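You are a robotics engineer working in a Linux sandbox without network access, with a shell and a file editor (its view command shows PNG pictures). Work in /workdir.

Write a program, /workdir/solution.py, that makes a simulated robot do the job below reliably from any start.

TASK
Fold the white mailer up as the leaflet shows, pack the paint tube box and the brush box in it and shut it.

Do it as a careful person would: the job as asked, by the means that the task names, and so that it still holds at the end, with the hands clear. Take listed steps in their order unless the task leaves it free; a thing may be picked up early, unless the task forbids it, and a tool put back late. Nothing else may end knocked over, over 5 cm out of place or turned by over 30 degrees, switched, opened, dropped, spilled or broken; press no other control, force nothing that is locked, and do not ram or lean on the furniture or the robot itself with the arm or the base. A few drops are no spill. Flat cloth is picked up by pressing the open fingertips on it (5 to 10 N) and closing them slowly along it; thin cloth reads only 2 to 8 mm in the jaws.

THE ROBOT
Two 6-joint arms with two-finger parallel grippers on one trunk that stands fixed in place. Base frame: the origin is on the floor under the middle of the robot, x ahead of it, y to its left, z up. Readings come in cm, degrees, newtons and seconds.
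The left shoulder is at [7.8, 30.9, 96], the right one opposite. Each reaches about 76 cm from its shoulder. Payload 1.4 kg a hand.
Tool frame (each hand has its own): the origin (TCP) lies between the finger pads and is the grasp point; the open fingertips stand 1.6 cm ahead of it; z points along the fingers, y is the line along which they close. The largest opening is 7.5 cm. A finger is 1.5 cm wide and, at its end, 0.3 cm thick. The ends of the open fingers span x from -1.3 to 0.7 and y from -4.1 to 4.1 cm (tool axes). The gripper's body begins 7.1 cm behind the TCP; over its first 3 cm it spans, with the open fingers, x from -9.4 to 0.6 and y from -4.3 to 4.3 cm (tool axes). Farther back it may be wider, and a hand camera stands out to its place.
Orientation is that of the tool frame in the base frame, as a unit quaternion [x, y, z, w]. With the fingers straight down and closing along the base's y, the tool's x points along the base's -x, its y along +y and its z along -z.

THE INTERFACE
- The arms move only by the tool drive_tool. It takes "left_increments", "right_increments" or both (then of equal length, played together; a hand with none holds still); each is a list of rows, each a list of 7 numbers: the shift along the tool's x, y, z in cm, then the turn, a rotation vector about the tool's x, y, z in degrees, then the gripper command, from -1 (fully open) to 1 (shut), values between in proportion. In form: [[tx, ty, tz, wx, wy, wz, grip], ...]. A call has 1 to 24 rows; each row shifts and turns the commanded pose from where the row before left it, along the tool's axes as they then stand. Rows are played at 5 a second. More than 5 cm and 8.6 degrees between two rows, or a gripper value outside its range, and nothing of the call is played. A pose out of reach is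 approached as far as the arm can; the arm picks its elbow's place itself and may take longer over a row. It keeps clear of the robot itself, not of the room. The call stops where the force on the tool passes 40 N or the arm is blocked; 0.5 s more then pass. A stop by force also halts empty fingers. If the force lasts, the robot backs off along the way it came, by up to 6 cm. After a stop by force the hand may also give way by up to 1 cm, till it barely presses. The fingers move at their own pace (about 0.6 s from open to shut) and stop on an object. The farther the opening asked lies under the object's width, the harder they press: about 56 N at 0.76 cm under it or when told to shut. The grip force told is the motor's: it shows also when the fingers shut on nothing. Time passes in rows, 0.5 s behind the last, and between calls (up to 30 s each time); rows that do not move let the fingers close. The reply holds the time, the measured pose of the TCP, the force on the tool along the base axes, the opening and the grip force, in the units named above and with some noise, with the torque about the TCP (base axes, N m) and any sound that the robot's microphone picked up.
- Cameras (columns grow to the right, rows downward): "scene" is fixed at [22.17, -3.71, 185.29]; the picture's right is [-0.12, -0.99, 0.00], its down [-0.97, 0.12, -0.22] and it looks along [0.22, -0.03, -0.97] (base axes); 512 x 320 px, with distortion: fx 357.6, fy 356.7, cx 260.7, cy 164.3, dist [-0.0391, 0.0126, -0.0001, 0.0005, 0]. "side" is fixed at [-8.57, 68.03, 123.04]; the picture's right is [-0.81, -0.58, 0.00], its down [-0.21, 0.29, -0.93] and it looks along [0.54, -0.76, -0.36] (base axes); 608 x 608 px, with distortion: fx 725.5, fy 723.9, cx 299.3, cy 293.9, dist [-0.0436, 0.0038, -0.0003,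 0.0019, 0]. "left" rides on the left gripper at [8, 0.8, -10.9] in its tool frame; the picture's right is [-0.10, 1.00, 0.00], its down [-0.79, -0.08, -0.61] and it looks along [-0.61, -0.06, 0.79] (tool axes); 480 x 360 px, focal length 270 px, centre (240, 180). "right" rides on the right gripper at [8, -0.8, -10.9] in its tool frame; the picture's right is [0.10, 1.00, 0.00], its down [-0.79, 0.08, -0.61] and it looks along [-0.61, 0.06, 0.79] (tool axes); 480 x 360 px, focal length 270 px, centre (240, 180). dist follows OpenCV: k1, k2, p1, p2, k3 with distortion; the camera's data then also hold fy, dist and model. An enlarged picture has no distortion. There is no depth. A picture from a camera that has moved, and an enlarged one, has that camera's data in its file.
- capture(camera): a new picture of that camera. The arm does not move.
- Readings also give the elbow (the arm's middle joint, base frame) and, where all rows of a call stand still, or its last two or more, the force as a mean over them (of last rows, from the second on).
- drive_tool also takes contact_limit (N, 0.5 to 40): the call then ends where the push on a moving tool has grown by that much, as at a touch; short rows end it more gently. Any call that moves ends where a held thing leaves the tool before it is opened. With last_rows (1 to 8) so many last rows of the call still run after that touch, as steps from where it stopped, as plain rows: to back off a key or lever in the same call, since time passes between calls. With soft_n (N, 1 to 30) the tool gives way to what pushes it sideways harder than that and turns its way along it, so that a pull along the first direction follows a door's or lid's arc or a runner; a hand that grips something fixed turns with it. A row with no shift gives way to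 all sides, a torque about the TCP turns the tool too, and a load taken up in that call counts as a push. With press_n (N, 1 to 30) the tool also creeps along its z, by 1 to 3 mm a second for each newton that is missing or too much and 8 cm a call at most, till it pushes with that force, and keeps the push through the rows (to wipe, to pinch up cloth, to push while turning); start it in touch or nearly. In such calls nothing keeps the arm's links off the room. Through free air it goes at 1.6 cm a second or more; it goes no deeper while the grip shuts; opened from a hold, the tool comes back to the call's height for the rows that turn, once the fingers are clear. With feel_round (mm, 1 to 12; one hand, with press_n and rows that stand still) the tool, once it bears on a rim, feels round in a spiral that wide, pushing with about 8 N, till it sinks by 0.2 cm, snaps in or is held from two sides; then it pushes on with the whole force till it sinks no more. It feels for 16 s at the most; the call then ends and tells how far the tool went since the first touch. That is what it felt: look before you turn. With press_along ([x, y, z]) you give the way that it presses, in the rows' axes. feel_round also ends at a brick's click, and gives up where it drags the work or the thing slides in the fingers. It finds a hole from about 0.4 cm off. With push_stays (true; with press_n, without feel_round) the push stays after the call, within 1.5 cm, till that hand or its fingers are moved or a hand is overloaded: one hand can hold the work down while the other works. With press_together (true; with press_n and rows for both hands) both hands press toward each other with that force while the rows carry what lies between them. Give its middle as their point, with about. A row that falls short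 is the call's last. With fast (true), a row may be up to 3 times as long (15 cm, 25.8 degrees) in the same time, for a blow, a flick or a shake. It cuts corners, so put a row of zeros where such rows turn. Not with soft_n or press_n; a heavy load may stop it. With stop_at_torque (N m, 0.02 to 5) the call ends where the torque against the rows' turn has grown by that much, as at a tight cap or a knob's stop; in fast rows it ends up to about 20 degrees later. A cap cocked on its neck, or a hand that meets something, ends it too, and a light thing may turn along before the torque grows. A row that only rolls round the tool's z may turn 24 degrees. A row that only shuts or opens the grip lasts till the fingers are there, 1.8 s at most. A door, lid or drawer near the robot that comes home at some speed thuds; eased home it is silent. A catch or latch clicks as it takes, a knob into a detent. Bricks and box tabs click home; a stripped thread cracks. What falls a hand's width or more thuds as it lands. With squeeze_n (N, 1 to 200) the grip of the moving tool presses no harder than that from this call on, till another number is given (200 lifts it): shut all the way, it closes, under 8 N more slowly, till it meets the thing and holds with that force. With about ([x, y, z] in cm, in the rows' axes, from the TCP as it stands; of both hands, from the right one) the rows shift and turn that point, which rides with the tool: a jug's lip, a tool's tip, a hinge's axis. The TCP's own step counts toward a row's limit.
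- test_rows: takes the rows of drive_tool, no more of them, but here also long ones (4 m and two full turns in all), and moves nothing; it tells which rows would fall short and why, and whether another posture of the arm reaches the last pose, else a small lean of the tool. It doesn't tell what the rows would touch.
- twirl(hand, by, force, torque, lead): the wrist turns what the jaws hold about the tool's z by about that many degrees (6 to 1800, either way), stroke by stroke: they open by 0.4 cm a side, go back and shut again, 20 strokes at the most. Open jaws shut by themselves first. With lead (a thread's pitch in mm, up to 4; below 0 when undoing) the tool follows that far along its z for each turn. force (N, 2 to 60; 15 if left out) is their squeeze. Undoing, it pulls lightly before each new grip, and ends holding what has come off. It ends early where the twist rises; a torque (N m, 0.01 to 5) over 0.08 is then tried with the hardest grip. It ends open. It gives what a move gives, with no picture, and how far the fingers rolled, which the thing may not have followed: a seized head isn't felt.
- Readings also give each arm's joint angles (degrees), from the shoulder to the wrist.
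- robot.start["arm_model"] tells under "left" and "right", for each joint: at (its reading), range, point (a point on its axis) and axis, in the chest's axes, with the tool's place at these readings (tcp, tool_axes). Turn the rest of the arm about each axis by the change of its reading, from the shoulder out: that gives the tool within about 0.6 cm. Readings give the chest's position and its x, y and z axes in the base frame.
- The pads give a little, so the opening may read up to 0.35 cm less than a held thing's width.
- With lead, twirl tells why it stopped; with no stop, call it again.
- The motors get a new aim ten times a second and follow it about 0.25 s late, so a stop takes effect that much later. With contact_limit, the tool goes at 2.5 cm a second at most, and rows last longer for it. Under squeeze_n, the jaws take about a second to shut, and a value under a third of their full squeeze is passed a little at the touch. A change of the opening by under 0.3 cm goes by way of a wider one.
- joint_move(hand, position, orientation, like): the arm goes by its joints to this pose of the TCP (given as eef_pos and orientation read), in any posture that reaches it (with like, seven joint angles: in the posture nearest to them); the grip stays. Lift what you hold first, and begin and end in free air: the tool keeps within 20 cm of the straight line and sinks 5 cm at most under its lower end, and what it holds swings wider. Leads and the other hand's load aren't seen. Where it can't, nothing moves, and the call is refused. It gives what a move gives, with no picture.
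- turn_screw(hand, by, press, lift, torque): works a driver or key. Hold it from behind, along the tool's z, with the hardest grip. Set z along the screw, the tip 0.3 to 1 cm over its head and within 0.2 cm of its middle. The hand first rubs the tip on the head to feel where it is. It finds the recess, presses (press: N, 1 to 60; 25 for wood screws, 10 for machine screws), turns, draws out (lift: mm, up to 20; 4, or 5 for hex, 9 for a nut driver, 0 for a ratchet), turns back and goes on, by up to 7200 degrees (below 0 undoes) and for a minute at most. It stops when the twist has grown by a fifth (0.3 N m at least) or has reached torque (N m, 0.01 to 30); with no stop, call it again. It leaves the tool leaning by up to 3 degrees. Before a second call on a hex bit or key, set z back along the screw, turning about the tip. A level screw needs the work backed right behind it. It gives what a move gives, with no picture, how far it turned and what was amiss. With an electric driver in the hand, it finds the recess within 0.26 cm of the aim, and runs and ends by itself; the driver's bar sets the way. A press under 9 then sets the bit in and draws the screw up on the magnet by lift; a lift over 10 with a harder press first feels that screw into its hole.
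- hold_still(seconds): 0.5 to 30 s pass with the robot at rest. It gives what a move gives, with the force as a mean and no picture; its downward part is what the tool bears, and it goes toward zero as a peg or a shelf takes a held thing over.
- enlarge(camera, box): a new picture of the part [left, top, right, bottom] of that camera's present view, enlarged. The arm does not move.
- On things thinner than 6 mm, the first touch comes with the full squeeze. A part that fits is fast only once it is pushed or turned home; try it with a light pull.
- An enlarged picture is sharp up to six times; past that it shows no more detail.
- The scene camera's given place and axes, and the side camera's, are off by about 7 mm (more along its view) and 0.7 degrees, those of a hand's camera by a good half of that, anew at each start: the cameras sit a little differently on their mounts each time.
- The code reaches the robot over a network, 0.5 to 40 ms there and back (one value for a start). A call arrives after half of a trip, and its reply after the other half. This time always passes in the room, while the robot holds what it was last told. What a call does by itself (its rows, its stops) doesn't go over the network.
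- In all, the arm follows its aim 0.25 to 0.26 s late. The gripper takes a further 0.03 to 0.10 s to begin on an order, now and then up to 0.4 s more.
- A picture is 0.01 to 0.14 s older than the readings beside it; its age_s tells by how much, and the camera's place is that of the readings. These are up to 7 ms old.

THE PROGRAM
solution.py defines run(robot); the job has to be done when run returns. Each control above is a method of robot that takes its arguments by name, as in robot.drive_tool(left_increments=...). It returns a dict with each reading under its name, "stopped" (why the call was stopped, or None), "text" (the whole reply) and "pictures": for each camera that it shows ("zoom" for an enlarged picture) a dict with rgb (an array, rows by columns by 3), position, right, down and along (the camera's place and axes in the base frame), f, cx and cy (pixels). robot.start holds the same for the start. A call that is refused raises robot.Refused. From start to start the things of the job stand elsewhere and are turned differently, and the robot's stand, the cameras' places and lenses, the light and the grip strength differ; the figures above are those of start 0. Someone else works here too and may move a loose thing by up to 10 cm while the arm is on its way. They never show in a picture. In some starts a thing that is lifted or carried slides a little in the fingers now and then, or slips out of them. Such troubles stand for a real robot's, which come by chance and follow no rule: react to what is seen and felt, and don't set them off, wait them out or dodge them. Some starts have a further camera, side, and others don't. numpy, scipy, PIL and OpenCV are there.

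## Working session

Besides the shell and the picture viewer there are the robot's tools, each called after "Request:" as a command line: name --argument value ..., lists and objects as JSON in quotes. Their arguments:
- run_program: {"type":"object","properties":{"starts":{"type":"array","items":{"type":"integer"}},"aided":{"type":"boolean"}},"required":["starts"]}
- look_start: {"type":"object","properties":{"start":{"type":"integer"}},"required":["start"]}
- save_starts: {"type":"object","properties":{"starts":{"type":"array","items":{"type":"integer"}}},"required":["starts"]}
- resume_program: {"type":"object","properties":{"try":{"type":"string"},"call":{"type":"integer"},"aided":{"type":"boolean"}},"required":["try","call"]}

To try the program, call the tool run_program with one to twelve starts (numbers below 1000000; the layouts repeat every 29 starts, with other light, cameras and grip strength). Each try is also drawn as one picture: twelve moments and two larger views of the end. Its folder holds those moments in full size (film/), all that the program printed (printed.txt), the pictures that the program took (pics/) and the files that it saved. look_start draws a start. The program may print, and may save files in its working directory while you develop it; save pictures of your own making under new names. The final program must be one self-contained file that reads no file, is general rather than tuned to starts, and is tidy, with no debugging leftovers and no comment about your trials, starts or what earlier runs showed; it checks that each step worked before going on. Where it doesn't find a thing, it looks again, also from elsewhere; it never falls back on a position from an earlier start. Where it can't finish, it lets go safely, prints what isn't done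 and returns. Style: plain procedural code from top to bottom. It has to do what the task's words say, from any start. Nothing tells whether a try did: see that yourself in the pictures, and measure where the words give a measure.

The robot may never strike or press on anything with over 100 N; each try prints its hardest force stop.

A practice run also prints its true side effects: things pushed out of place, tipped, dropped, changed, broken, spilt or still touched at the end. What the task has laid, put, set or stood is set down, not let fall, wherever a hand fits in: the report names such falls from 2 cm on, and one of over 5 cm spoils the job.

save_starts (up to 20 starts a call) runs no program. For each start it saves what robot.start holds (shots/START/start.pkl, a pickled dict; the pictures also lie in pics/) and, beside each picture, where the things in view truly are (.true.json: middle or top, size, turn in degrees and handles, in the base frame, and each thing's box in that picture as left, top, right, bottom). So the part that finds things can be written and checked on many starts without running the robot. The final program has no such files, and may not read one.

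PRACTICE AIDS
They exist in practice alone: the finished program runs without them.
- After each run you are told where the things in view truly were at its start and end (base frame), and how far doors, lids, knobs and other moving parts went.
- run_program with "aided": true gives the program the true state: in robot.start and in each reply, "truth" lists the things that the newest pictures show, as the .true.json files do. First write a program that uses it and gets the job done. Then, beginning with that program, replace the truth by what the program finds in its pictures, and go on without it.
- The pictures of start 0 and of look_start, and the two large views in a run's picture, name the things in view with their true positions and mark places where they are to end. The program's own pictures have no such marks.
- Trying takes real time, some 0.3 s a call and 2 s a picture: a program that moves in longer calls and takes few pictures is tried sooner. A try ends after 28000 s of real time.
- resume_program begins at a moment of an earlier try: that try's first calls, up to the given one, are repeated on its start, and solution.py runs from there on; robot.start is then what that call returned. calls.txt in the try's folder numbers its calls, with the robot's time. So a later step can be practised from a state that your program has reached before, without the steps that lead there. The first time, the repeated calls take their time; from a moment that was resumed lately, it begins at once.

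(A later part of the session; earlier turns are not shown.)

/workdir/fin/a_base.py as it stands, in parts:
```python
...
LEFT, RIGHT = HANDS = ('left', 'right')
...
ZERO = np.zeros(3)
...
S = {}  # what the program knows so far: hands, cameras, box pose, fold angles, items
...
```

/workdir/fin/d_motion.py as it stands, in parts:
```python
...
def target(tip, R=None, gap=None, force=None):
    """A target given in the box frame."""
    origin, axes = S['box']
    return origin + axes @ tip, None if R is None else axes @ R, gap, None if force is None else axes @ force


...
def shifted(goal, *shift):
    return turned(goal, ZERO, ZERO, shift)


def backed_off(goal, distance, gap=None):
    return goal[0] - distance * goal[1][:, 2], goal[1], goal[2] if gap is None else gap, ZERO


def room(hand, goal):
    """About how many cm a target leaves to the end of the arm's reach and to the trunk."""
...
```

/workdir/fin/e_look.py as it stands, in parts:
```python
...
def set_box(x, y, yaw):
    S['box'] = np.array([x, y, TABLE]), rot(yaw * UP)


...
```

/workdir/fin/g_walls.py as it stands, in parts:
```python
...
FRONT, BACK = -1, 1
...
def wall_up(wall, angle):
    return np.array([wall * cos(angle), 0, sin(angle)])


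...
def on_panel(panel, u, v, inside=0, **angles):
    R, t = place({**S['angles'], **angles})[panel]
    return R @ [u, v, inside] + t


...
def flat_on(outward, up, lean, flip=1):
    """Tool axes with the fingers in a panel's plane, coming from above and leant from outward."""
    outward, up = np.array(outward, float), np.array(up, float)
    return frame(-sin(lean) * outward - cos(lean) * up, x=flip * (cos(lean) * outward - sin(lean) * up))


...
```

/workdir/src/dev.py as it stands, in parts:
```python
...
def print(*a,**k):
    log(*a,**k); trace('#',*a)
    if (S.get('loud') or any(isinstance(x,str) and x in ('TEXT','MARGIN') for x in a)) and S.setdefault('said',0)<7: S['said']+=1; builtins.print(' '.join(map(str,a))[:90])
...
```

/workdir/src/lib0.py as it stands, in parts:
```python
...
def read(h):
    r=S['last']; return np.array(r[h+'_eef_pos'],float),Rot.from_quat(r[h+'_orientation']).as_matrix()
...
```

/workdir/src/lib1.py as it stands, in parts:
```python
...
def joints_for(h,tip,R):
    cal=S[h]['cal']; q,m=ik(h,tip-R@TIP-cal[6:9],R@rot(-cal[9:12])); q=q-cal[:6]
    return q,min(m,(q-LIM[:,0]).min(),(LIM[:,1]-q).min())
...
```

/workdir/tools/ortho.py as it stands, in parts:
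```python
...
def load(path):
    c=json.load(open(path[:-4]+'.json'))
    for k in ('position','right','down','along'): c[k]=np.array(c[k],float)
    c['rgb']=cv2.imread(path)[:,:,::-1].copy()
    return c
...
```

Request:
run_program --starts '[145,147,148,149,156,157]' --aided true

```text
start 145: the program ran to its end; ended at 644 s after 382 calls; force stops 0; side effects: none; picture: runs/080_start145/film.png
truly, at the start (base frame, cm): white mailer middle [41.1, -4.9, 74.1], turned -91.0 degrees; paint tube box middle [55.9, -25.3, 76.0], turned -133.0 degrees; white mailer inside top [41.5, -4.9, 74.3], turned -91.0 degrees; brush box middle [56.6, 11.4, 75.5], turned -61.0 degrees; sponge middle [60.0, 76.0, 92.6]; measuring jug middle [72.0, 60.0, 98.2], turned 100.0 degrees; white mailer right inner wall middle [40.9, -21.2, 74.1], turned to 0.0 degrees (shut 90.0, open 0.0); top sink unit drawer middle [64.7, 73.1, 78.7], slid to 0.0 (shut 0.0, open 47.5); white mailer left inner wall middle [41.3, 11.4, 74.1], turned to -0.0 degrees (shut 90.0, open 0.0); white mailer right wall top middle [40.9, -18.5, 74.1], turned to -0.0 degrees (shut 90.0, open 0.0); white mailer left wall top middle [41.2, 8.7, 74.1], turned to -0.0 degrees (shut 90.0, open 0.0)
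truly, at the end (base frame, cm): white mailer middle [41.7, 6.0, 74.1], turned -85.0 degrees; paint tube box middle [39.9, 6.2, 76.3], turned -86.0 degrees; white mailer inside top [42.1, 6.1, 74.3], turned -85.0 degrees; brush box middle [43.3, 6.4, 75.8], turned -86.0 degrees; white mailer left wall top middle [41.0, 14.0, 79.0], turned to 94.1 degrees (shut 90.0, open 0.0); white mailer right wall top middle [42.5, -2.0, 79.0], turned to 92.6 degrees (shut 90.0, open 0.0); white mailer left outer wall middle [41.0, 14.4, 76.6], turned to 89.4 degrees (shut 90.0, open 0.0); white mailer left lid wing middle [41.2, 13.1, 77.1], turned to 94.9 degrees (shut 90.0, open 0.0); white mailer right outer wall middle [42.5, -2.3, 76.6], turned to 89.4 degrees (shut 90.0, open 0.0); white mailer left inner wall middle [41.1, 13.6, 76.6], turned to 85.1 degrees (shut 90.0, open 0.0); white mailer right lid wing middle [42.5, -1.2, 77.1], turned to 88.7 degrees (shut 90.0, open 0.0); white mailer left front ear middle [38.5, 13.8, 76.5], turned to 89.3 degrees (shut 90.0, open 0.0); white mailer left back ear middle [43.5, 14.2, 76.4], turned to 89.3 degrees (shut 90.0, open 0.0); white mailer right inner wall middle [42.4, -1.6, 76.6], turned to 86.6 degrees (shut 90.0, open 0.0); white mailer right back ear middle [44.9, -1.7, 76.4], turned to 89.3 degrees (shut 90.0, open 0.0); white mailer lid middle [41.8, 6.0, 78.8], turned to 92.0 degrees (shut 90.0, open 0.0)
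truly, parts that move: white mailer right inner wall turns from 90 (shut) to 0 (open) degrees: 0 at the start, 0 to 110.9 on the way, 86.6 at the end; top sink unit drawer slides from 0 (shut) to 475 (open) mm: 0 at the start, 0 to 0 on the way, 0 at the end; white mailer left inner wall turns from 90 (shut) to 0 (open) degrees: -0 at the start, -0 to 113.2 on the way, 85.1 at the end; white mailer right wall top turns from 90 (shut) to 0 (open) degrees: -0 at the start, -0 to 96.8 on the way, 92.6 at the end; white mailer left wall top turns from 90 (shut) to 0 (open) degrees: -0 at the start, -0 to 95.7 on the way, 94.1 at the end; white mailer right front ear turns from 90 (shut) to 0 (open) degrees: -0 at the start, -0.9 to 172 on the way, 89.3 at the end; white mailer right outer wall turns from 90 (shut) to 0 (open) degrees: -0 at the start, -2.6 to 90.5 on the way, 89.4 at the end; white mailer front wall turns from 90 (shut) to 0 (open) degrees: 0 at the start, 0 to 141.5 on the way, 89.3 at the end
FORCED MISS
The mailer is folded, packed and shut.

start 147: the program ran to its end; ended at 564 s after 357 calls; force stops 0; side effects: none; picture: runs/080_start147/film.png
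truly, at the start (base frame, cm): white mailer middle [48.6, 7.9, 74.1], turned -111.0 degrees; paint tube box middle [59.6, -8.8, 76.0], turned -159.0 degrees; white mailer inside top [48.9, 7.8, 74.3], turned -111.0 degrees; brush box middle [48.8, 35.7, 75.5], turned -42.0 degrees; white mailer left front ear middle [45.8, 19.5, 74.1], turned to -0.0 degrees (shut 90.0, open 0.0); white mailer front wall middle [42.2, 10.3, 74.1], turned to 0.0 degrees (shut 90.0, open 0.0); white mailer left outer wall middle [52.4, 18.0, 74.1], turned to -0.0 degrees (shut 90.0, open 0.0); white mailer left wall top middle [53.4, 20.6, 74.1], turned to -0.0 degrees (shut 90.0, open 0.0); white mailer left inner wall middle [54.3, 23.2, 74.1], turned to 0.0 degrees (shut 90.0, open 0.0); white mailer right front ear middle [38.8, 1.1, 74.1], turned to -0.0 degrees (shut 90.0, open 0.0); white mailer left back ear middle [58.3, 14.8, 74.1], turned to 0.0 degrees (shut 90.0, open 0.0); white mailer right outer wall middle [44.7, -2.2, 74.1], turned to -0.0 degrees (shut 90.0, open 0.0); white mailer back wall middle [55.0, 5.5, 74.1], turned to -0.0 degrees (shut 90.0, open 0.0); white mailer right wall top middle [43.8, -4.8, 74.1], turned to -0.0 degrees (shut 90.0, open 0.0); white mailer right inner wall middle [42.8, -7.3, 74.1], turned to -0.0 degrees (shut 90.0, open 0.0); white mailer right back ear middle [51.3, -3.6, 74.1], turned to 0.0 degrees (shut 90.0, open 0.0)
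truly, at the end (base frame, cm): white mailer middle [42.4, 5.3, 74.1], turned -84.0 degrees; paint tube box middle [41.0, 4.9, 76.3], turned -83.0 degrees; white mailer inside top [42.8, 5.3, 74.3], turned -84.0 degrees; brush box middle [44.6, 5.5, 75.8], turned -85.0 degrees; white mailer left lid wing middle [45.3, 12.7, 83.4], turned to 93.5 degrees (shut 90.0, open 0.0); white mailer left wall top middle [41.5, 13.2, 79.1], turned to 85.7 degrees (shut 90.0, open 0.0); white mailer tuck flap middle [46.4, 5.7, 88.7], turned to 57.2 degrees (shut 90.0, open 0.0); white mailer left outer wall middle [41.5, 13.6, 76.6], turned to 89.4 degrees (shut 90.0, open 0.0); white mailer left inner wall middle [41.5, 12.9, 76.7], turned to 93.5 degrees (shut 90.0, open 0.0); white mailer left front ear middle [39.0, 13.0, 76.4], turned to 89.3 degrees (shut 90.0, open 0.0); white mailer left back ear middle [44.4, 13.5, 76.7], turned to 89.7 degrees (shut 90.0, open 0.0); white mailer lid middle [47.8, 5.9, 83.2], turned to 5.1 degrees (shut 90.0, open 0.0); white mailer front wall middle [38.0, 4.8, 76.6], turned to 91.5 degrees (shut 90.0, open 0.0); white mailer back wall middle [47.1, 5.8, 76.6], turned to 80.8 degrees (shut 90.0, open 0.0); white mailer right lid wing middle [46.9, -1.4, 83.4], turned to 93.5 degrees (shut 90.0, open 0.0); white mailer right wall top middle [43.2, -2.7, 79.1], turned to 78.9 degrees (shut 90.0, open 0.0)
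truly, parts that move: white mailer left front ear turns from 90 (shut) to 0 (open) degrees: -0 at the start, -7.1 to 172 on the way, 89.3 at the end; white mailer front wall turns from 90 (shut) to 0 (open) degrees: 0 at the start, 0 to 140 on the way, 91.5 at the end; white mailer left outer wall turns from 90 (shut) to 0 (open) degrees: -0 at the start, -0 to 90.6 on the way, 89.4 at the end; white mailer left wall top turns from 90 (shut) to 0 (open) degrees: -0 at the start, -0 to 93.8 on the way, 85.7 at the end; white mailer left inner wall turns from 90 (shut) to 0 (open) degrees: 0 at the start, 0 to 113.7 on the way, 93.5 at the end; white mailer right front ear turns from 90 (shut) to 0 (open) degrees: -0 at the start, -1.1 to 172 on the way, 89.3 at the end; white mailer left back ear turns from 90 (shut) to 0 (open) degrees: 0 at the start, -11 to 172 on the way, 89.7 at the end; white mailer right outer wall turns from 90 (shut) to 0 (open) degrees: -0 at the start, -1.8 to 90.6 on the way, 89.5 at the end
FORCED MISS
Stopped: the mailer is not to be seen as it should be. Not done: shut the lid

start 148: the program ran to its end; ended at 644 s after 378 calls; force stops 0; side effects: none; picture: runs/080_start148/film.png
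truly, at the start (base frame, cm): white mailer middle [46.5, 9.5, 74.1], turned -102.0 degrees; paint tube box middle [61.1, -14.5, 76.0], turned -175.0 degrees; white mailer inside top [46.9, 9.4, 74.3], turned -102.0 degrees; brush box middle [62.3, 25.2, 75.5], turned -14.0 degrees; white mailer front wall middle [39.8, 10.9, 74.1], turned to 0.0 degrees (shut 90.0, open 0.0); white mailer left front ear middle [42.0, 20.5, 74.1], turned to -0.0 degrees (shut 90.0, open 0.0); white mailer right front ear middle [37.9, 1.2, 74.1], turned to -0.0 degrees (shut 90.0, open 0.0); white mailer left outer wall middle [48.7, 20.0, 74.1], turned to -0.0 degrees (shut 90.0, open 0.0); white mailer left wall top middle [49.3, 22.8, 74.1], turned to -0.0 degrees (shut 90.0, open 0.0); white mailer left inner wall middle [49.9, 25.4, 74.1], turned to -0.0 degrees (shut 90.0, open 0.0); white mailer right outer wall middle [44.3, -1.1, 74.1], turned to -0.0 degrees (shut 90.0, open 0.0); white mailer right wall top middle [43.7, -3.8, 74.1], turned to -0.0 degrees (shut 90.0, open 0.0); white mailer left back ear middle [55.1, 17.7, 74.1], turned to 0.0 degrees (shut 90.0, open 0.0); white mailer back wall middle [53.2, 8.0, 74.1], turned to -0.0 degrees (shut 90.0, open 0.0); white mailer right inner wall middle [43.1, -6.5, 74.1], turned to 0.0 degrees (shut 90.0, open 0.0); white mailer right back ear middle [51.0, -1.6, 74.1], turned to 0.0 degrees (shut 90.0, open 0.0)
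truly, at the end (base frame, cm): white mailer middle [49.5, 10.6, 74.1], turned -44.0 degrees; paint tube box middle [48.2, 9.4, 76.3], turned -47.0 degrees; white mailer inside top [49.8, 10.9, 74.3], turned -44.0 degrees; brush box middle [50.6, 12.1, 75.8], turned -45.0 degrees; white mailer left lid wing middle [47.3, 18.5, 83.4], turned to 92.8 degrees (shut 90.0, open 0.0); white mailer left wall top middle [43.7, 16.2, 79.1], turned to 83.2 degrees (shut 90.0, open 0.0); white mailer tuck flap middle [52.8, 14.0, 88.7], turned to 57.6 degrees (shut 90.0, open 0.0); white mailer left front ear middle [41.9, 14.3, 76.5], turned to 89.3 degrees (shut 90.0, open 0.0); white mailer left outer wall middle [43.5, 16.4, 76.6], turned to 89.4 degrees (shut 90.0, open 0.0); white mailer left inner wall middle [44.0, 15.9, 76.8], turned to 95.9 degrees (shut 90.0, open 0.0); white mailer left back ear middle [45.8, 18.3, 76.7], turned to 89.5 degrees (shut 90.0, open 0.0); white mailer lid middle [53.5, 14.8, 83.2], turned to 3.2 degrees (shut 90.0, open 0.0); white mailer front wall middle [46.4, 7.4, 76.6], turned to 88.3 degrees (shut 90.0, open 0.0); white mailer right lid wing middle [57.5, 8.6, 83.4], turned to 92.4 degrees (shut 90.0, open 0.0); white mailer back wall middle [52.9, 14.1, 76.6], turned to 79.6 degrees (shut 90.0, open 0.0); white mailer right wall top middle [55.2, 5.0, 79.1], turned to 80.7 degrees (shut 90.0, open 0.0)
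truly, parts that move: white mailer front wall turns from 90 (shut) to 0 (open) degrees: 0 at the start, 0 to 146 on the way, 88.3 at the end; white mailer left front ear turns from 90 (shut) to 0 (open) degrees: -0 at the start, -21.5 to 172 on the way, 89.3 at the end; white mailer right front ear turns from 90 (shut) to 0 (open) degrees: -0 at the start, -8.3 to 172.1 on the way, 89.3 at the end; white mailer left outer wall turns from 90 (shut) to 0 (open) degrees: -0 at the start, -0 to 90.7 on the way, 89.4 at the end; white mailer left wall top turns from 90 (shut) to 0 (open) degrees: -0 at the start, -0 to 95.1 on the way, 83.2 at the end; white mailer left inner wall turns from 90 (shut) to 0 (open) degrees: -0 at the start, -0 to 115.3 on the way, 95.9 at the end; white mailer right outer wall turns from 90 (shut) to 0 (open) degrees: -0 at the start, -0 to 90.7 on the way, 89.4 at the end; white mailer right wall top turns from 90 (shut) to 0 (open) degrees: -0 at the start, -0 to 91.3 on the way, 80.7 at the end
FORCED MISS
355 square_front:2 TEXT ['left hand out of reach, approached as far as the arm can: row 3 
358 square_front:3 TEXT ['left hand out of reach, approached as far as the arm can: row 1 
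362 square_front:6 TEXT ['left hand out of reach, approached as far as the arm can: row 1 
365 shut_lid:21 TEXT ['right hand out of reach, approached as far as the arm can: row 21 (
Stopped: the right hand cannot reach its place. Not done: shut the lid

start 149: the program ran to its end; ended at 651 s after 383 calls; force stops 0; side effects: none; picture: runs/080_start149/film.png
truly, at the start (base frame, cm): white mailer middle [32.0, 8.4, 74.1], turned -80.0 degrees; paint tube box middle [50.8, -8.7, 76.0], turned -134.0 degrees; white mailer inside top [32.4, 8.5, 74.3], turned -80.0 degrees; brush box middle [40.5, 28.4, 75.5], turned -17.0 degrees; white mailer left inner wall middle [29.1, 24.5, 74.1], turned to -0.0 degrees (shut 90.0, open 0.0); white mailer left wall top middle [29.6, 21.8, 74.1], turned to -0.0 degrees (shut 90.0, open 0.0); white mailer left outer wall middle [30.1, 19.1, 74.1], turned to -0.0 degrees (shut 90.0, open 0.0); white mailer left back ear middle [36.8, 19.3, 74.1], turned to 0.0 degrees (shut 90.0, open 0.0); white mailer left front ear middle [23.7, 17.0, 74.1], turned to -0.0 degrees (shut 90.0, open 0.0); white mailer left lid wing middle [43.8, 19.6, 74.1], turned to 0.0 degrees (shut 90.0, open 0.0); white mailer back wall middle [38.7, 9.6, 74.1], turned to -0.0 degrees (shut 90.0, open 0.0); white mailer front wall middle [25.2, 7.3, 74.1], turned to 0.0 degrees (shut 90.0, open 0.0); white mailer lid middle [45.3, 10.8, 74.1], turned to -0.0 degrees (shut 90.0, open 0.0); white mailer tuck flap middle [51.5, 11.9, 74.1], turned to -0.0 degrees (shut 90.0, open 0.0); white mailer right back ear middle [40.3, -0.1, 74.1], turned to 0.0 degrees (shut 90.0, open 0.0); white mailer right front ear middle [27.1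, -2.4, 74.1], turned to -0.0 degrees (shut 90.0, open 0.0)
truly, at the end (base frame, cm): white mailer middle [41.9, 5.4, 74.1], turned -65.0 degrees; paint tube box middle [43.3, 5.5, 76.0], turned -65.0 degrees; white mailer inside top [42.2, 5.6, 74.3], turned -65.0 degrees; brush box middle [44.4, 6.7, 75.7], turned -65.0 degrees; white mailer right lid wing middle [47.9, 0.4, 83.4], turned to 92.4 degrees (shut 90.0, open 0.0); white mailer left lid wing middle [42.0, 13.3, 83.4], turned to 93.6 degrees (shut 90.0, open 0.0); white mailer left wall top middle [38.5, 12.7, 79.1], turned to 88.4 degrees (shut 90.0, open 0.0); white mailer right wall top middle [45.2, -1.9, 79.1], turned to 79.7 degrees (shut 90.0, open 0.0); white mailer tuck flap middle [45.3, 7.0, 88.7], turned to 57.6 degrees (shut 90.0, open 0.0); white mailer left front ear middle [36.1, 11.6, 76.5], turned to 89.3 degrees (shut 90.0, open 0.0); white mailer left outer wall middle [38.4, 13.0, 76.6], turned to 89.3 degrees (shut 90.0, open 0.0); white mailer left inner wall middle [38.7, 12.4, 76.7], turned to 90.7 degrees (shut 90.0, open 0.0); white mailer right outer wall middle [45.4, -2.2, 76.6], turned to 89.5 degrees (shut 90.0, open 0.0); white mailer right inner wall middle [45.1, -1.5, 76.8], turned to 99.3 degrees (shut 90.0, open 0.0); white mailer left back ear middle [41.0, 13.8, 76.6], turned to 89.2 degrees (shut 90.0, open 0.0); white mailer right front ear middle [42.8, -3.0, 76.5], turned to 89.3 degrees (shut 90.0, open 0.0)
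truly, parts that move: white mailer left inner wall turns from 90 (shut) to 0 (open) degrees: -0 at the start, -0 to 113.9 on the way, 90.7 at the end; white mailer left wall top turns from 90 (shut) to 0 (open) degrees: -0 at the start, -0 to 89.4 on the way, 88.4 at the end; white mailer left outer wall turns from 90 (shut) to 0 (open) degrees: -0 at the start, -0 to 90.9 on the way, 89.3 at the end; white mailer left back ear turns from 90 (shut) to 0 (open) degrees: 0 at the start, -10.6 to 172 on the way, 89.2 at the end; white mailer left front ear turns from 90 (shut) to 0 (open) degrees: -0 at the start, -11.2 to 172 on the way, 89.3 at the end; white mailer left lid wing turns from 90 (shut) to 0 (open) degrees: 0 at the start, -1.6 to 172 on the way, 93.6 at the end; white mailer back wall turns from 90 (shut) to 0 (open) degrees: -0 at the start, -0.1 to 141.3 on the way, 85.3 at the end; white mailer front wall turns from 90 (shut) to 0 (open) degrees: 0 at the start, 0 to 141.9 on the way, 87.3 at the end
FORCED MISS
378 reopen_lid:6 TEXT ['right hand out of reach, approached as far as the arm can: row 5 (
Stopped: the right hand cannot reach its place. Not done: shut the lid
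382 draw_back:3 TEXT ['right hand out of reach, approached as far as the arm can: row 1 (r

start 156: the program ran to its end; ended at 598 s after 371 calls; force stops 1, the hardest at 40 N; side effects: none; picture: runs/080_start156/film.png
truly, at the start (base frame, cm): white mailer middle [40.1, 12.0, 74.1], turned -112.0 degrees; paint tube box middle [55.3, -7.1, 76.0], turned -143.0 degrees; white mailer inside top [40.5, 11.9, 74.3], turned -112.0 degrees; brush box middle [61.0, 30.0, 75.5], turned -63.0 degrees; white mailer left front ear middle [37.5, 23.6, 74.1], turned to -0.0 degrees (shut 90.0, open 0.0); white mailer front wall middle [33.8, 14.6, 74.1], turned to 0.0 degrees (shut 90.0, open 0.0); white mailer left outer wall middle [44.1, 22.0, 74.1], turned to -0.0 degrees (shut 90.0, open 0.0); white mailer left wall top middle [45.1, 24.6, 74.1], turned to -0.0 degrees (shut 90.0, open 0.0); white mailer left inner wall middle [46.2, 27.1, 74.1], turned to -0.0 degrees (shut 90.0, open 0.0); white mailer right front ear middle [30.2, 5.4, 74.1], turned to -0.0 degrees (shut 90.0, open 0.0); white mailer left back ear middle [50.0, 18.7, 74.1], turned to 0.0 degrees (shut 90.0, open 0.0); white mailer back wall middle [46.5, 9.5, 74.1], turned to -0.0 degrees (shut 90.0, open 0.0); white mailer right outer wall middle [36.1, 2.0, 74.1], turned to -0.0 degrees (shut 90.0, open 0.0); white mailer right wall top middle [35.0, -0.6, 74.1], turned to -0.0 degrees (shut 90.0, open 0.0); white mailer left lid wing middle [56.0, 15.2, 74.1], turned to 0.0 degrees (shut 90.0, open 0.0); white mailer right back ear middle [42.6, 0.4, 74.1], turned to 0.0 degrees (shut 90.0, open 0.0)
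truly, at the end (base frame, cm): white mailer middle [44.7, 6.4, 74.1], turned -63.0 degrees; paint tube box middle [43.4, 6.2, 76.3], turned -63.0 degrees; white mailer inside top [45.0, 6.5, 74.3], turned -63.0 degrees; brush box middle [46.2, 7.2, 74.9], turned -60.0 degrees; white mailer left lid wing middle [44.7, 14.4, 83.4], turned to 93.2 degrees (shut 90.0, open 0.0); white mailer left wall top middle [41.1, 13.5, 79.1], turned to 88.3 degrees (shut 90.0, open 0.0); white mailer tuck flap middle [48.2, 8.1, 88.8], turned to 54.5 degrees (shut 90.0, open 0.0); white mailer left outer wall middle [40.9, 13.8, 76.6], turned to 89.4 degrees (shut 90.0, open 0.0); white mailer left inner wall middle [41.2, 13.2, 76.7], turned to 90.9 degrees (shut 90.0, open 0.0); white mailer left front ear middle [38.9, 12.4, 76.4], turned to 89.3 degrees (shut 90.0, open 0.0); white mailer left back ear middle [43.7, 14.8, 76.7], turned to 89.4 degrees (shut 90.0, open 0.0); white mailer lid middle [49.5, 8.8, 83.2], turned to 5.1 degrees (shut 90.0, open 0.0); white mailer front wall middle [40.8, 4.4, 76.6], turned to 91.5 degrees (shut 90.0, open 0.0); white mailer back wall middle [48.9, 8.5, 76.6], turned to 81.6 degrees (shut 90.0, open 0.0); white mailer right lid wing middle [51.4, 1.3, 83.3], turned to 79.1 degrees (shut 90.0, open 0.0); white mailer right wall top middle [48.3, -0.8, 79.1], turned to 80.8 degrees (shut 90.0, open 0.0)
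truly, parts that move: white mailer left front ear turns from 90 (shut) to 0 (open) degrees: -0 at the start, -1 to 172 on the way, 89.3 at the end; white mailer front wall turns from 90 (shut) to 0 (open) degrees: 0 at the start, 0 to 142 on the way, 91.5 at the end; white mailer left outer wall turns from 90 (shut) to 0 (open) degrees: -0 at the start, -2.7 to 90.7 on the way, 89.4 at the end; white mailer left wall top turns from 90 (shut) to 0 (open) degrees: -0 at the start, -0 to 92.2 on the way, 88.3 at the end; white mailer left inner wall turns from 90 (shut) to 0 (open) degrees: -0 at the start, -0 to 111.1 on the way, 90.9 at the end; white mailer right front ear turns from 90 (shut) to 0 (open) degrees: -0 at the start, -11.4 to 172 on the way, 89.3 at the end; white mailer left back ear turns from 90 (shut) to 0 (open) degrees: 0 at the start, -10.6 to 172 on the way, 89.4 at the end; white mailer back wall turns from 90 (shut) to 0 (open) degrees: -0 at the start, -0 to 141.3 on the way, 81.6 at the end
66 take_lid:15 TEXT ['stopped in row 8 (left hand): the force on the tool passed its limit
FORCED MISS
Stopped: the right hand cannot reach its place. Not done: shut the lid

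start 157: the program ran to its end; ended at 675 s after 394 calls; force stops 0; side effects: none; picture: runs/080_start157/film.png
truly, at the start (base frame, cm): white mailer middle [36.7, 13.3, 74.1], turned -117.0 degrees; paint tube box middle [50.5, -6.3, 76.0], turned -148.0 degrees; white mailer inside top [37.0, 13.1, 74.3], turned -117.0 degrees; brush box middle [52.7, 33.7, 75.5], turned -52.0 degrees; white mailer left front ear middle [35.2, 25.1, 74.1], turned to -0.0 degrees (shut 90.0, open 0.0); white mailer left wall top middle [42.9, 25.4, 74.1], turned to -0.0 degrees (shut 90.0, open 0.0); white mailer left inner wall middle [44.1, 27.8, 74.1], turned to -0.0 degrees (shut 90.0, open 0.0); white mailer left outer wall middle [41.6, 22.9, 74.1], turned to -0.0 degrees (shut 90.0, open 0.0); white mailer front wall middle [30.6, 16.4, 74.1], turned to 0.0 degrees (shut 90.0, open 0.0); white mailer left back ear middle [47.1, 19.0, 74.1], turned to 0.0 degrees (shut 90.0, open 0.0); white mailer back wall middle [42.8, 10.2, 74.1], turned to -0.0 degrees (shut 90.0, open 0.0); white mailer left lid wing middle [52.8, 15.0, 74.1], turned to 0.0 degrees (shut 90.0, open 0.0); white mailer right front ear middle [26.2, 7.6, 74.1], turned to -0.0 degrees (shut 90.0, open 0.0); white mailer right outer wall middle [31.7, 3.7, 74.1], turned to -0.0 degrees (shut 90.0, open 0.0); white mailer lid middle [48.7, 7.1, 74.1], turned to -0.0 degrees (shut 90.0, open 0.0); white mailer right back ear middle [38.1, 1.5, 74.1], turned to 0.0 degrees (shut 90.0, open 0.0)
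truly, at the end (base frame, cm): white mailer middle [40.3, 5.2, 74.1], turned -68.0 degrees; paint tube box middle [41.9, 4.4, 76.2], turned -79.0 degrees; white mailer inside top [40.7, 5.3, 74.3], turned -68.0 degrees; brush box middle [43.4, 6.3, 75.8], turned -68.0 degrees; white mailer left lid wing middle [41.1, 13.2, 83.4], turned to 92.9 degrees (shut 90.0, open 0.0); white mailer left wall top middle [37.3, 12.6, 79.1], turned to 83.4 degrees (shut 90.0, open 0.0); white mailer tuck flap middle [44.0, 6.6, 88.6], turned to 60.8 degrees (shut 90.0, open 0.0); white mailer left front ear middle [34.8, 11.6, 76.5], turned to 89.3 degrees (shut 90.0, open 0.0); white mailer left outer wall middle [37.2, 12.9, 76.6], turned to 89.4 degrees (shut 90.0, open 0.0); white mailer left inner wall middle [37.4, 12.2, 76.8], turned to 95.7 degrees (shut 90.0, open 0.0); white mailer left back ear middle [40.0, 13.7, 76.7], turned to 89.4 degrees (shut 90.0, open 0.0); white mailer lid middle [45.4, 7.2, 83.2], turned to 5.2 degrees (shut 90.0, open 0.0); white mailer front wall middle [36.2, 3.4, 76.6], turned to 87.2 degrees (shut 90.0, open 0.0); white mailer back wall middle [44.8, 7.0, 76.6], turned to 81.2 degrees (shut 90.0, open 0.0); white mailer right lid wing middle [46.6, -0.2, 83.4], turned to 86.6 degrees (shut 90.0, open 0.0); white mailer right wall top middle [43.4, -2.3, 79.1], turned to 87.6 degrees (shut 90.0, open 0.0)
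truly, parts that move: white mailer left front ear turns from 90 (shut) to 0 (open) degrees: -0 at the start, -1 to 172 on the way, 89.3 at the end; white mailer left wall top turns from 90 (shut) to 0 (open) degrees: -0 at the start, -0 to 95 on the way, 83.4 at the end; white mailer left inner wall turns from 90 (shut) to 0 (open) degrees: -0 at the start, -0 to 110.1 on the way, 95.7 at the end; white mailer left outer wall turns from 90 (shut) to 0 (open) degrees: -0 at the start, -1.2 to 90.8 on the way, 89.4 at the end; white mailer front wall turns from 90 (shut) to 0 (open) degrees: 0 at the start, 0 to 140.1 on the way, 87.2 at the end; white mailer left back ear turns from 90 (shut) to 0 (open) degrees: 0 at the start, -10 to 172 on the way, 89.4 at the end; white mailer back wall turns from 90 (shut) to 0 (open) degrees: -0 at the start, -0 to 141 on the way, 81.2 at the end; white mailer left lid wing turns from 90 (shut) to 0 (open) degrees: 0 at the start, -0.2 to 172 on the way, 92.9 at the end
FORCED MISS
Stopped: the right hand cannot reach its place. Not done: shut the lid
```

```bash
cd /workdir; f(){ sed -n '/shut_lid:2[0-9] sc/,$p' runs/080_start$1/trace.txt | grep -v forked | sed -E 's/ (Lbe|Lfe|Rbe|Rfe|Lin|Rin|Lout|Rout|Ltop|Rtop|Lwing|Rwing|front)=[0-9-]+//g; s/ l (\[[^]]*\]) e\[[^]]*\] (F\[[^]]*\]) g[0-9.]+ r / \2 r /' | cut -c1-150 | head -$2; echo; }; f 149 20; f 147 9; f 156 8; f 145 18
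```

```text
# 336 shut_lid:26 sc 309/0 moved [ 0.1 -0.3] e [0. 0.] -0.0 lid 53(?) tuck 53(55) front 92(?) | tuck=55 @38.9 5.9 y-9 t0
337 shut_lid:5 F[1 1 0] r [ -2.  -15.7  19.1] e[ 0.2 -0.1  0.1] F[ 0  0 -1] g7.52 | lid=51 tuck=55 @38.9 5.9 y-9 t0
338 bears:1 F[-1  2  7] r [ -2.  -15.7  19.1] e[ 0.2 -0.1  0.1] F[ 0 -1  0] g7.52 | back=92 lid=51 tuck=55 @38.9 5.9 y-9 t0
339 bears:1 F[-2  2 10] r [ -2.  -15.7  19.1] e[ 0.2 -0.1  0.1] F[-1  0  0] g7.52 | back=92 lid=51 tuck=55 @38.9 5.9 y-9 t0
340 reopen_lid:6 F[-1  1  9] r [-6.  -6.6  5.8] e[-0.7 -1.6 -1.3] F[-2 -5  2] g0.00 | tuck=58 @38.9 5.9 y-9 t1
341 reopen_lid:7 F[-1  1  9] r [10.  -4.9  9.5] e[-0.2  0.1  0.3] F[0 0 0] g0.00 | @42.7 6.8 y16 t0
342 reopen_lid:8 F[0 1 9] r [ 0.8 -5.1 12.3] e[-0.1 -0.1  0.1] F[2 1 0] g0.00 | lid=47 tuck=56 @42.6 6.7 y15 t0
343 reopen_lid:9 F[0 2 8] r [  0.8 -12.6  17.6] e[-0.1 -0.2  0. ] F[ 0  0 -1] g0.00 | back=82 lid=47 tuck=56 @42.6 6.7 y15 t0
# 346 reopen_lid:10 sc 211/0 moved [3.6 0.6] e [-0.1 -0.2] -1.9 lid 48(47) back 82(82) tuck 54(56) | back=82 lid=47 tuck=56 @42.6 6.7 y15 t0
347 bend_tuck:4 F[1 1 9] r [-2.5 -2.  12.4] e[-0.1  0.   0.1] F[-1 -1  1] g5.02 | lid=47 tuck=56 @42.6 6.7 y15 t0
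348 bend_tuck:5 F[0 1 8] r [-2.1 -2.2 12.9] e[ 0.3 -0.2  0.6] F[-1 -2  1] g0.21 | back=82 lid=41 tuck=40 @42.6 6.7 y15 t0
349 bend_tuck:6 F[-1  1  9] r [ 8.4 -1.8 11.9] e[-0.3  0.2 -0.2] F[2 1 5] g0.21 | back=82 lid=-36 tuck=114 @42.6 6.6 y15 t0
350 bend_tuck:9 F[0 2 9] r [ 2.9 -2.1 15. ] e[ 0.  -0.1  0.3] F[0 0 0] g0.21 | back=82 lid=8 tuck=58 @42.6 6.6 y15 t0
351 bend_tuck:11 F[-1  1  9] r [-1.  -9.2 20.3] e[-0.1 -0.1  0.1] F[ 0  1 -2] g3.02 | back=82 lid=5 tuck=58 @42.6 6.6 y15 t0
# 354 bend_tuck:14 sc 184/1 moved [0.  0.2] e [-0.   0.1] -0.3 lid 107(5) back 67(82) | back=82 lid=5 tuck=58 @42.6 6.6 y15 t0
355 lower_lid:5 F[0 1 9] r [-3.4  3.3  6.1] e[-0.3 -0.1  0. ] F[-2 -1  1] g4.89 | back=82 lid=5 @42.6 6.6 y15 t0
356 lower_lid:7 F[1 0 8] r [-3.5  3.9  3.2] e[-0.2  0.5  1.1] F[-4  0  0] g3.86 | back=82 lid=5 @43.3 6.9 y18 t0
357 lower_lid:17 F[-1  1  8] r [-2.7  1.8  5.3] e[ 0.8 -1.6 -0.8] F[-1  0  0] g3.46 | back=82 lid=5 @43.6 7.0 y19 t0
358 lower_lid:18 F[1 1 9] r [-6.1  1.3  4.3] e[-1.2 -1.6 -2.4] F[ 0 -1  1] g5.66 | back=82 @43.6 7.0 y19 t0
359 shut_lid:10 F[ 2 -1  0] r [-6.1  1.3  4.3] e[-1.2 -1.6 -2.4] F[-1  0  0] g5.66 | back=82 @43.6 6.8 y20 t0

# 328 shut_lid:26 sc 217/0 moved [ 0.4 -0.3] e [-1.3 -0.3] -0.9 lid 52(?) tuck 55(54) front 92(?) | tuck=54 @39.0 5.7 y-16 t0
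329 shut_lid:5 F[1 0 0] r [ -2.5 -16.   19. ] e[-0.2 -0.3 -0. ] F[-1  0 -1] g7.44 | lid=51 tuck=54 @39.0 5.7 y-16 t0
330 bears:1 F[-1  0  4] r [ -2.5 -16.   19. ] e[-0.1 -0.3  0. ] F[0 0 0] g7.44 | back=92 lid=51 tuck=54 @39.0 5.7 y-16 t0
331 bears:1 F[-3  2 10] r [ -2.5 -16.   19. ] e[-0.1 -0.3  0. ] F[-1 -1  0] g7.44 | back=92 lid=51 tuck=54 @39.0 5.7 y-16 t0
332 reopen_lid:6 F[-1  3 10] r [-6.  -6.8  5.6] e[-0.9 -1.8 -1.6] F[-2 -6  1] g0.00 | tuck=55 @39.0 5.7 y-16 t0
333 reopen_lid:7 F[-1  2  8] r [ 9.8 -4.7  9.1] e[-0.4  0.3 -0.1] F[-1  0  0] g0.00 | @43.6 6.2 y15 t0
334 reopen_lid:8 F[-1  4 11] r [ 2.  -5.9 11.8] e[ 1.1 -0.9 -0.3] F[ 4 -1  0] g0.00 | tuck=53 @42.5 5.5 y7 t7
335 reopen_lid:9 F[1 0 6] r [  1.3 -13.1  17.3] e[-0.2 -0.1  0. ] F[2 1 0] g0.00 | back=81 lid=51 tuck=53 @42.5 5.4 y7 t0
# 338 reopen_lid:10 sc 217/1 moved [ 3.2 -0.3] e [-1.5 -0.3] -2.8 lid 53(51) back 78(81) tuck 25(53) | back=81 lid=51 tuck=53 @42.5 5.4 y7 t0

# 350 shut_lid:26 sc 254/0 moved [ 0.4 -0.2] e [-0.1  0. ] 0.4 lid 52(?) tuck 53(52) front 92(?) | tuck=52 @39.7 5.9 y-8 t0
351 shut_lid:5 F[ 2  1 -1] r [ -2.3 -15.9  19. ] e[ 0.2 -0.2  0. ] F[-1  0  0] g7.48 | lid=51 tuck=52 @39.7 5.9 y-8 t0
352 bears:1 F[-3  3  8] r [ -2.3 -15.9  19. ] e[ 0.2 -0.2  0. ] F[ 0  0 -1] g7.48 | back=92 lid=51 tuck=52 @39.7 5.9 y-8 t0
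353 bears:1 F[-2  2 13] r [ -2.3 -15.9  19. ] e[ 0.2 -0.2  0. ] F[0 0 0] g7.48 | back=92 lid=51 tuck=52 @39.7 5.9 y-8 t0
354 reopen_lid:6 F[-1  3 12] r [-5.8 -6.8  5.7] e[-0.6 -1.8 -1.6] F[-3 -6  0] g0.00 | tuck=53 @39.8 5.9 y-8 t0
355 reopen_lid:7 F[0 1 9] r [ 9.6 -4.1 10.9] e[-0.6  0.9  1.7] F[-4 -1  3] g0.00 | lid=31 tuck=55 @44.8 6.8 y26 t0
356 reopen_lid:8 F[ 0  1 10] r [ 1.1 -5.  12.3] e[ 0.2 -0.   0.2] F[1 1 0] g0.00 | back=82 lid=32 tuck=55 @44.8 6.8 y26 t0
357 reopen_lid:9 F[1 2 9] r [  1.1 -12.4  17.7] e[ 0.  -0.1  0.1] F[0 1 0] g0.00 | back=82 lid=32 tuck=55 @44.8 6.8 y26 t0

# 330 shut_lid:26 sc 226/0 moved [ 0.5 -0.2] e [-0.6  0.4] 0.4 lid 52(?) tuck 55(51) front 91(?) | tuck=51 @40.0 5.5 y-8 t0
331 shut_lid:5 F[1 1 0] r [ -2.5 -15.7  19. ] e[ 0.2 -0.  -0. ] F[-1 -1  0] g7.50 | lid=51 tuck=51 @40.0 5.5 y-8 t0
332 bears:1 F[-2  2  7] r [ -2.5 -15.7  19. ] e[ 0.2 -0.   0. ] F[ 0 -1  0] g7.50 | back=92 lid=51 tuck=51 @40.0 5.6 y-8 t0
# 333 bears:1 TEXT ['stopped in row 3 (left hand): the held thing left the tool; the commanded pose is now the measured one']
334 bears:1 F[1 0 5] r [ -2.4 -15.8  19. ] e[ 0.3 -0.1 -0. ] F[ 0  0 -1] g7.50 | back=92 lid=51 tuck=51 @40.2 5.6 y-7 t1
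335 reopen_lid:6 F[1 2 7] r [-5.4 -5.8  6.7] e[-0.3 -0.8 -0.5] F[-3 -4  1] g0.00 | tuck=57 @40.2 5.7 y-7 t4
336 reopen_lid:7 F[2 0 5] r [10.3 -3.3 12.5] e[0.1 1.7 3.3] F[-2  0  6] g0.00 | lid=-26 tuck=54 @42.5 6.3 y6 t0
337 reopen_lid:8 F[1 0 6] r [ 0.8 -5.1 12.2] e[-0.1 -0.1  0.1] F[2 1 0] g0.00 | tuck=54 @42.1 6.2 y4 t0
338 reopen_lid:9 F[ 1 -1  5] r [  0.8 -12.4  17.6] e[-0.  -0.1  0.1] F[ 1  1 -1] g0.00 | back=85 tuck=54 @42.1 6.2 y4 t0
# 341 reopen_lid:10 sc 216/0 moved [2.  0.5] e [-0.7  0.3] -0.3 lid 1(-0) back 83(85) tuck 25(54) | back=85 tuck=54 @42.1 6.2 y4 t0
342 bend_tuck:4 F[1 0 5] r [ 4.9 -2.2 15.7] e[-0.1 -0.2  0.1] F[-1 -1  0] g4.99 | back=85 tuck=54 @42.1 6.2 y4 t0
343 bend_tuck:5 F[1 0 4] r [ 5.7 -1.9 16.2] e[0.7 0.1 0.6] F[0 0 1] g0.16 | back=85 lid=-7 tuck=32 @42.1 6.1 y3 t1
344 bend_tuck:6 F[ 1 -1  5] r [ 8.2 -2.2 11.9] e[-0.1 -0.2 -0.3] F[0 1 6] g0.16 | back=85 lid=-40 tuck=116 @42.0 6.1 y3 t0
345 bend_tuck:9 F[1 0 5] r [ 2.9 -2.3 15.2] e[ 0.4 -0.3  0.5] F[-1 -1  0] g0.16 | back=85 lid=3 tuck=61 @42.0 6.1 y3 t0
346 bend_tuck:11 F[1 0 6] r [-1.2 -9.  20.1] e[0.  0.  0.1] F[-1  1  0] g3.01 | back=85 lid=3 tuck=60 @41.9 6.1 y3 t0
# 349 bend_tuck:14 sc 190/0 moved [-0.1 -0. ] e [-0.6  0.3] 0.3 lid 5(3) back 83(85) | back=85 lid=3 tuck=60 @41.9 6.1 y3 t0
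350 lower_lid:5 F[0 0 5] r [ 5.   2.5 15.7] e[-1.3 -0.9  0. ] F[ 0 -1  0] g4.89 | back=85 lid=3 tuck=60 @41.9 6.1 y3 t0
351 lower_lid:7 F[1 0 5] r [ 0.9  3.  11.8] e[ 1.  -0.3 -0. ] F[1 1 2] g3.82 | back=85 lid=30 tuck=92 @41.9 6.1 y2 t0
```

```bash
cd /workdir; export OMP_NUM_THREADS=1; cat > /tmp/p3.py <<'E'
import pickle,sys,glob,numpy as np
src=''.join(open(f).read() for f in sorted(glob.glob('fin/[a-i]_*.py')))
exec(src)
np.set_printoptions(precision=1,suppress=True,linewidth=200)
d=pickle.load(open(glob.glob('runs/078_start130/d*fold_tuck17.pkl')[0],'rb')); S.update(d['S'])
for h in HANDS: S[h]['errors']=np.zeros(12)
S['angles'].update(back=91,lid=52,tuck=55)
for box in ((39,6,-9),(38,6,-14),(40.5,6,-3)):
  set_box(*box); print(box)
  for lean in (30,42,54):
    out=[]
    for a in (60,70,80,90):
        g=target(on_panel('tuck',20,-2),flat_on([0,-1,0],wall_up(BACK,90+a),lean),5,ZERO)
        q,m=joints_for(RIGHT,*backed_off(g,5)[:2])
        out.append('%d: %.1f/%.1f(j%.0f)'%(a,room(RIGHT,g),room(RIGHT,backed_off(g,5)),m/3))
    print('  lean',lean,*out,q)
E
python3 /tmp/p3.py; for s in 147 148 156 157; do sed -n '/reopen_lid:10/,$p' runs/080_start$s/trace.txt | grep -v forked | sed -E 's/ (Lbe|Lfe|Rbe|Rfe|Lin|Rin|Lout|Rout|Ltop|Rtop|Lwing|Rwing|front)=[0-9-]+//g; s/ l (\[[^]]*\]) e\[[^]]*\] (F\[[^]]*\]) g[0-9.]+ r / r /' | cut -c1-150 | head -7; done
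```

```text
(39, 6, -9)
  lean 30 60: 1.3/-0.7(j12) 70: -0.1/-3.5(j11) 80: 0.0/-1.9(j2) 90: -4.3/-6.4(j-6) [  80.6   61.3  135.9 -107.2  149.6  -90. ]
  lean 42 60: 2.0/-1.0(j8) 70: 0.8/-3.2(j3) 80: -1.6/-3.8(j-4) 90: -6.8/-10.1(j-10) [  76.1   63.2  145.  -118.2  133.1  -90. ]
  lean 54 60: 3.4/0.3(j3) 70: -0.7/-3.4(j-3) 80: -5.1/-8.9(j-9) 90: -9.0/-13.3(j-13) [  68.    66.6  151.4 -128.   113.   -90. ]
(38, 6, -14)
  lean 30 60: 0.0/-0.7(j13) 70: -1.3/-3.5(j10) 80: -0.8/-1.9(j6) 90: -3.1/-4.7(j-5) [  83.6   61.3  130.8 -102.1  157.6  -90. ]
  lean 42 60: 0.4/-1.8(j9) 70: -0.8/-3.5(j6) 80: -0.2/-1.5(j-1) 90: -5.7/-8.4(j-8) [  80.7   62.1  141.  -113.1  142.7  -90. ]
  lean 54 60: 1.5/-2.0(j4) 70: 0.2/-3.2(j-2) 80: -4.1/-7.3(j-7) 90: -8.2/-12.0(j-12) [  74.6   65.   148.9 -123.9  124.6  -90. ]
(40.5, 6, -3)
  lean 30 60: 3.3/0.5(j10) 70: 2.0/-2.2(j7) 80: 0.8/-1.9(j-1) 90: -5.5/-8.3(j-8) [  75.3   62.   141.  -113.   138.3  -90. ]
  lean 42 60: 4.4/1.3(j7) 70: 2.7/-0.5(j1) 80: -2.9/-6.0(j-6) 90: -7.8/-11.7(j-12) [  68.6   64.7  148.4 -123.1  119.6  -90. ]
  lean 54 60: 3.7/2.2(j2) 70: -1.1/-4.2(j-4) 80: -5.6/-9.8(j-10) 90: -9.4/-14.2(j-14) [  58.2   67.7  152.8 -130.5   97.2  -90. ]
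# 338 reopen_lid:10 sc 217/1 moved [ 3.2 -0.3] e [-1.5 -0.3] -2.8 lid 53(51) back 78(81) tuck 25(53) | back=81 lid=51 tuck=53 @42.5 5.4 y7 t0
339 bend_tuck:4 r [-2.2 -1.9 12.2] e[-0.   0.1 -0.1] F[ 0 -1  0] g5.03 | lid=51 tuck=53 @42.5 5.4 y7 t0
340 bend_tuck:5 r [-2.  -1.8 13. ] e[0.2 0.2 0.8] F[ 1  0 -1] g0.20 | back=81 lid=44 tuck=33 @42.5 5.3 y6 t0
341 bend_tuck:6 r [ 8.9 -1.5 11.6] e[-0.5  0.5 -0.2] F[1 2 6] g0.21 | back=81 lid=-36 tuck=112 @42.5 5.3 y7 t0
342 bend_tuck:9 r [ 3.8 -1.8 15. ] e[-0.   0.2  0.2] F[-1  1 -1] g0.22 | back=81 lid=6 tuck=57 @42.4 5.3 y6 t0
343 bend_tuck:11 r [ 0.2 -9.1 20.5] e[-0.1 -0.   0.1] F[ 0  0 -1] g2.99 | back=81 lid=5 tuck=57 @42.4 5.3 y6 t0
# Traceback (most recent call last):
# 336 reopen_lid:10 sc 197/0 moved [4.4 0.6] e [0.3 0.1] -0.6 lid 46(45) back 80(80) tuck 51(47) | back=80 lid=45 tuck=47 @43.4 6.5 y21 t0
337 bend_tuck:4 r [-2.  -1.9 12.8] e[-0.2  0.1  0.2] F[-2 -1  0] g5.02 | lid=45 tuck=47 @43.4 6.5 y21 t0
338 bend_tuck:5 r [-1.7 -2.1 13. ] e[ 0.  -0.1  0.3] F[-1 -1  2] g0.19 | lid=42 tuck=38 @43.4 6.5 y21 t0
339 bend_tuck:6 r [ 8.8 -1.8 11.7] e[-0.3  0.2 -0.3] F[1 0 6] g0.19 | back=79 lid=-35 tuck=114 @43.4 6.5 y21 t0
340 bend_tuck:9 r [ 3.5 -2.1 15.1] e[ 0.1 -0.1  0.3] F[0 0 0] g0.19 | back=79 lid=8 tuck=58 @43.4 6.5 y21 t0
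341 bend_tuck:11 r [-0.4 -9.1 20.6] e[-0.1 -0.1  0.3] F[-1  0 -2] g3.02 | back=79 lid=5 tuck=58 @43.4 6.5 y21 t0
# 344 bend_tuck:14 sc 147/0 moved [ 0.1 -0. ] e [0.4 0.1] 0.5 lid 108(5) back 73(79) | back=79 lid=5 tuck=58 @43.4 6.5 y21 t0
# 360 reopen_lid:10 sc 228/0 moved [4.9 0.5] e [-0.3 -0.3] -2.1 lid 33(32) back 80(82) tuck 53(55) | back=82 lid=32 tuck=55 @44.8 6.8 y26 t0
361 bend_tuck:4 r [-0.1 -2.1 13.5] e[ 0.1 -0.1  0. ] F[-1  0  1] g4.97 | back=82 lid=32 tuck=55 @44.8 6.7 y26 t0
362 bend_tuck:5 r [-0.2 -2.1 13.5] e[-0.  -0.1 -0.1] F[1 0 1] g0.22 | back=82 lid=33 tuck=45 @44.8 6.7 y26 t0
363 bend_tuck:6 r [ 9.  -1.8 11.7] e[-0.   0.2 -0.3] F[2 0 6] g0.19 | back=82 lid=-35 tuck=112 @44.7 6.7 y26 t0
364 bend_tuck:9 r [ 3.4 -2.2 14.8] e[ 0.1 -0.2  0. ] F[ 0 -2 -2] g0.19 | back=82 lid=9 tuck=54 @44.7 6.7 y26 t0
365 bend_tuck:11 r [-0.4 -9.  20.5] e[-0.  -0.   0.2] F[-1  0 -1] g3.02 | back=82 lid=5 tuck=54 @44.7 6.7 y26 t0
# 368 bend_tuck:14 sc 208/0 moved [0.1 0.1] e [-0.1 -0.1] -0.2 lid 16(5) back 74(82) | back=82 lid=5 tuck=54 @44.7 6.7 y26 t0
# 344 reopen_lid:10 sc 208/0 moved [3.7 0.6] e [ 0.9 -0.6] -1.8 lid 46(46) back 80(80) tuck 52(56) | back=80 lid=46 tuck=56 @41.6 6.9 y16 t0
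345 bend_tuck:4 r [-2.1 -1.8 12.8] e[-0.1  0.2  0.3] F[-1  0  2] g5.02 | back=80 lid=46 tuck=56 @41.6 6.8 y16 t0
346 bend_tuck:5 r [-1.8 -1.9 13.1] e[0.2 0.1 0.6] F[ 0 -1  0] g0.20 | back=80 lid=40 tuck=41 @41.6 6.8 y16 t0
347 bend_tuck:6 r [ 8.4 -1.6 11.8] e[-0.5  0.4 -0.3] F[1 2 5] g0.20 | back=80 lid=-35 tuck=113 @41.6 6.8 y16 t0
348 bend_tuck:9 r [ 3.1 -1.8 15.1] e[-0.1  0.2  0.3] F[ 0  2 -1] g0.20 | back=80 lid=8 tuck=57 @41.5 6.8 y16 t0
349 bend_tuck:11 r [-0.7 -8.9 20.6] e[-0.2  0.1  0.4] F[ 1  0 -1] g3.00 | back=81 lid=5 tuck=57 @41.5 6.8 y16 t0
# 352 bend_tuck:14 sc 153/7 moved [0.  0.2] e [ 1.  -0.4] -0.5 lid 65(5) back 72(81) | back=81 lid=5 tuck=57 @41.5 6.8 y16 t0
```

```bash
cd /workdir; export OMP_NUM_THREADS=1; cat > /tmp/p3.py <<'E'
import pickle,sys,glob,numpy as np
src=''.join(open(f).read() for f in sorted(glob.glob('fin/[a-i]_*.py')))
exec(src)
np.set_printoptions(precision=1,suppress=True,linewidth=200)
d=pickle.load(open(glob.glob('runs/078_start130/d*fold_tuck17.pkl')[0],'rb')); S.update(d['S'])
for h in HANDS: S[h]['errors']=np.zeros(12)
S['angles'].update(back=91,lid=52,tuck=55)
for box in ((39,6,-9),(37.7,5.5,-16),(40.5,6,-3)):
  set_box(*box); print(box)
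  for lean in (42,50,58):
    out=[]
    for a in (50,56,62):
        g=target(on_panel('tuck',19.6,-2),flat_on([0,-1,0],wall_up(BACK,90+a),lean),5,ZERO)
        out.append('%d: %.1f/%.1f/%.1f/%.1f'%(a,room(RIGHT,g),room(RIGHT,shifted(g,0,-7,0)),room(RIGHT,shifted(g,0,-8,4)),room(RIGHT,backed_off(g,4))))
    print('  lean',lean,*out)
E
python3 /tmp/p3.py
```

```text
(39, 6, -9)
  lean 42 50: 4.4/3.3/5.4/2.9 56: 3.0/2.0/3.7/1.0 62: 2.1/1.0/2.0/-0.8
  lean 50 50: 4.9/3.8/4.7/3.1 56: 3.8/2.7/3.8/1.5 62: 3.0/0.3/2.4/0.3
  lean 58 50: 5.7/2.6/3.5/3.8 56: 4.1/-0.1/2.9/2.6 62: 1.5/-3.4/1.6/-0.2
(37.7, 5.5, -16)
  lean 42 50: 2.3/0.6/3.6/1.4 56: 0.9/-0.9/1.9/-0.6 62: -0.0/-2.0/0.2/-2.6
  lean 50 50: 2.4/0.6/3.0/0.8 56: 1.4/-0.6/1.4/-1.0 62: 0.6/-1.4/-0.2/-2.5
  lean 58 50: 3.0/1.1/2.6/0.8 56: 2.2/-0.4/1.2/-0.4 62: 1.5/-3.4/-0.1/-1.3
(40.5, 6, -3)
  lean 42 50: 6.7/6.4/6.7/5.2 56: 5.5/5.1/5.6/3.3 62: 4.5/3.3/4.8/1.8
  lean 50 50: 7.5/5.6/5.5/5.8 56: 6.5/3.9/4.6/4.4 62: 4.3/0.5/3.9/3.2
  lean 58 50: 7.0/4.4/4.9/6.2 56: 4.4/1.4/4.1/3.4 62: 1.7/-2.0/2.8/-0.0
```

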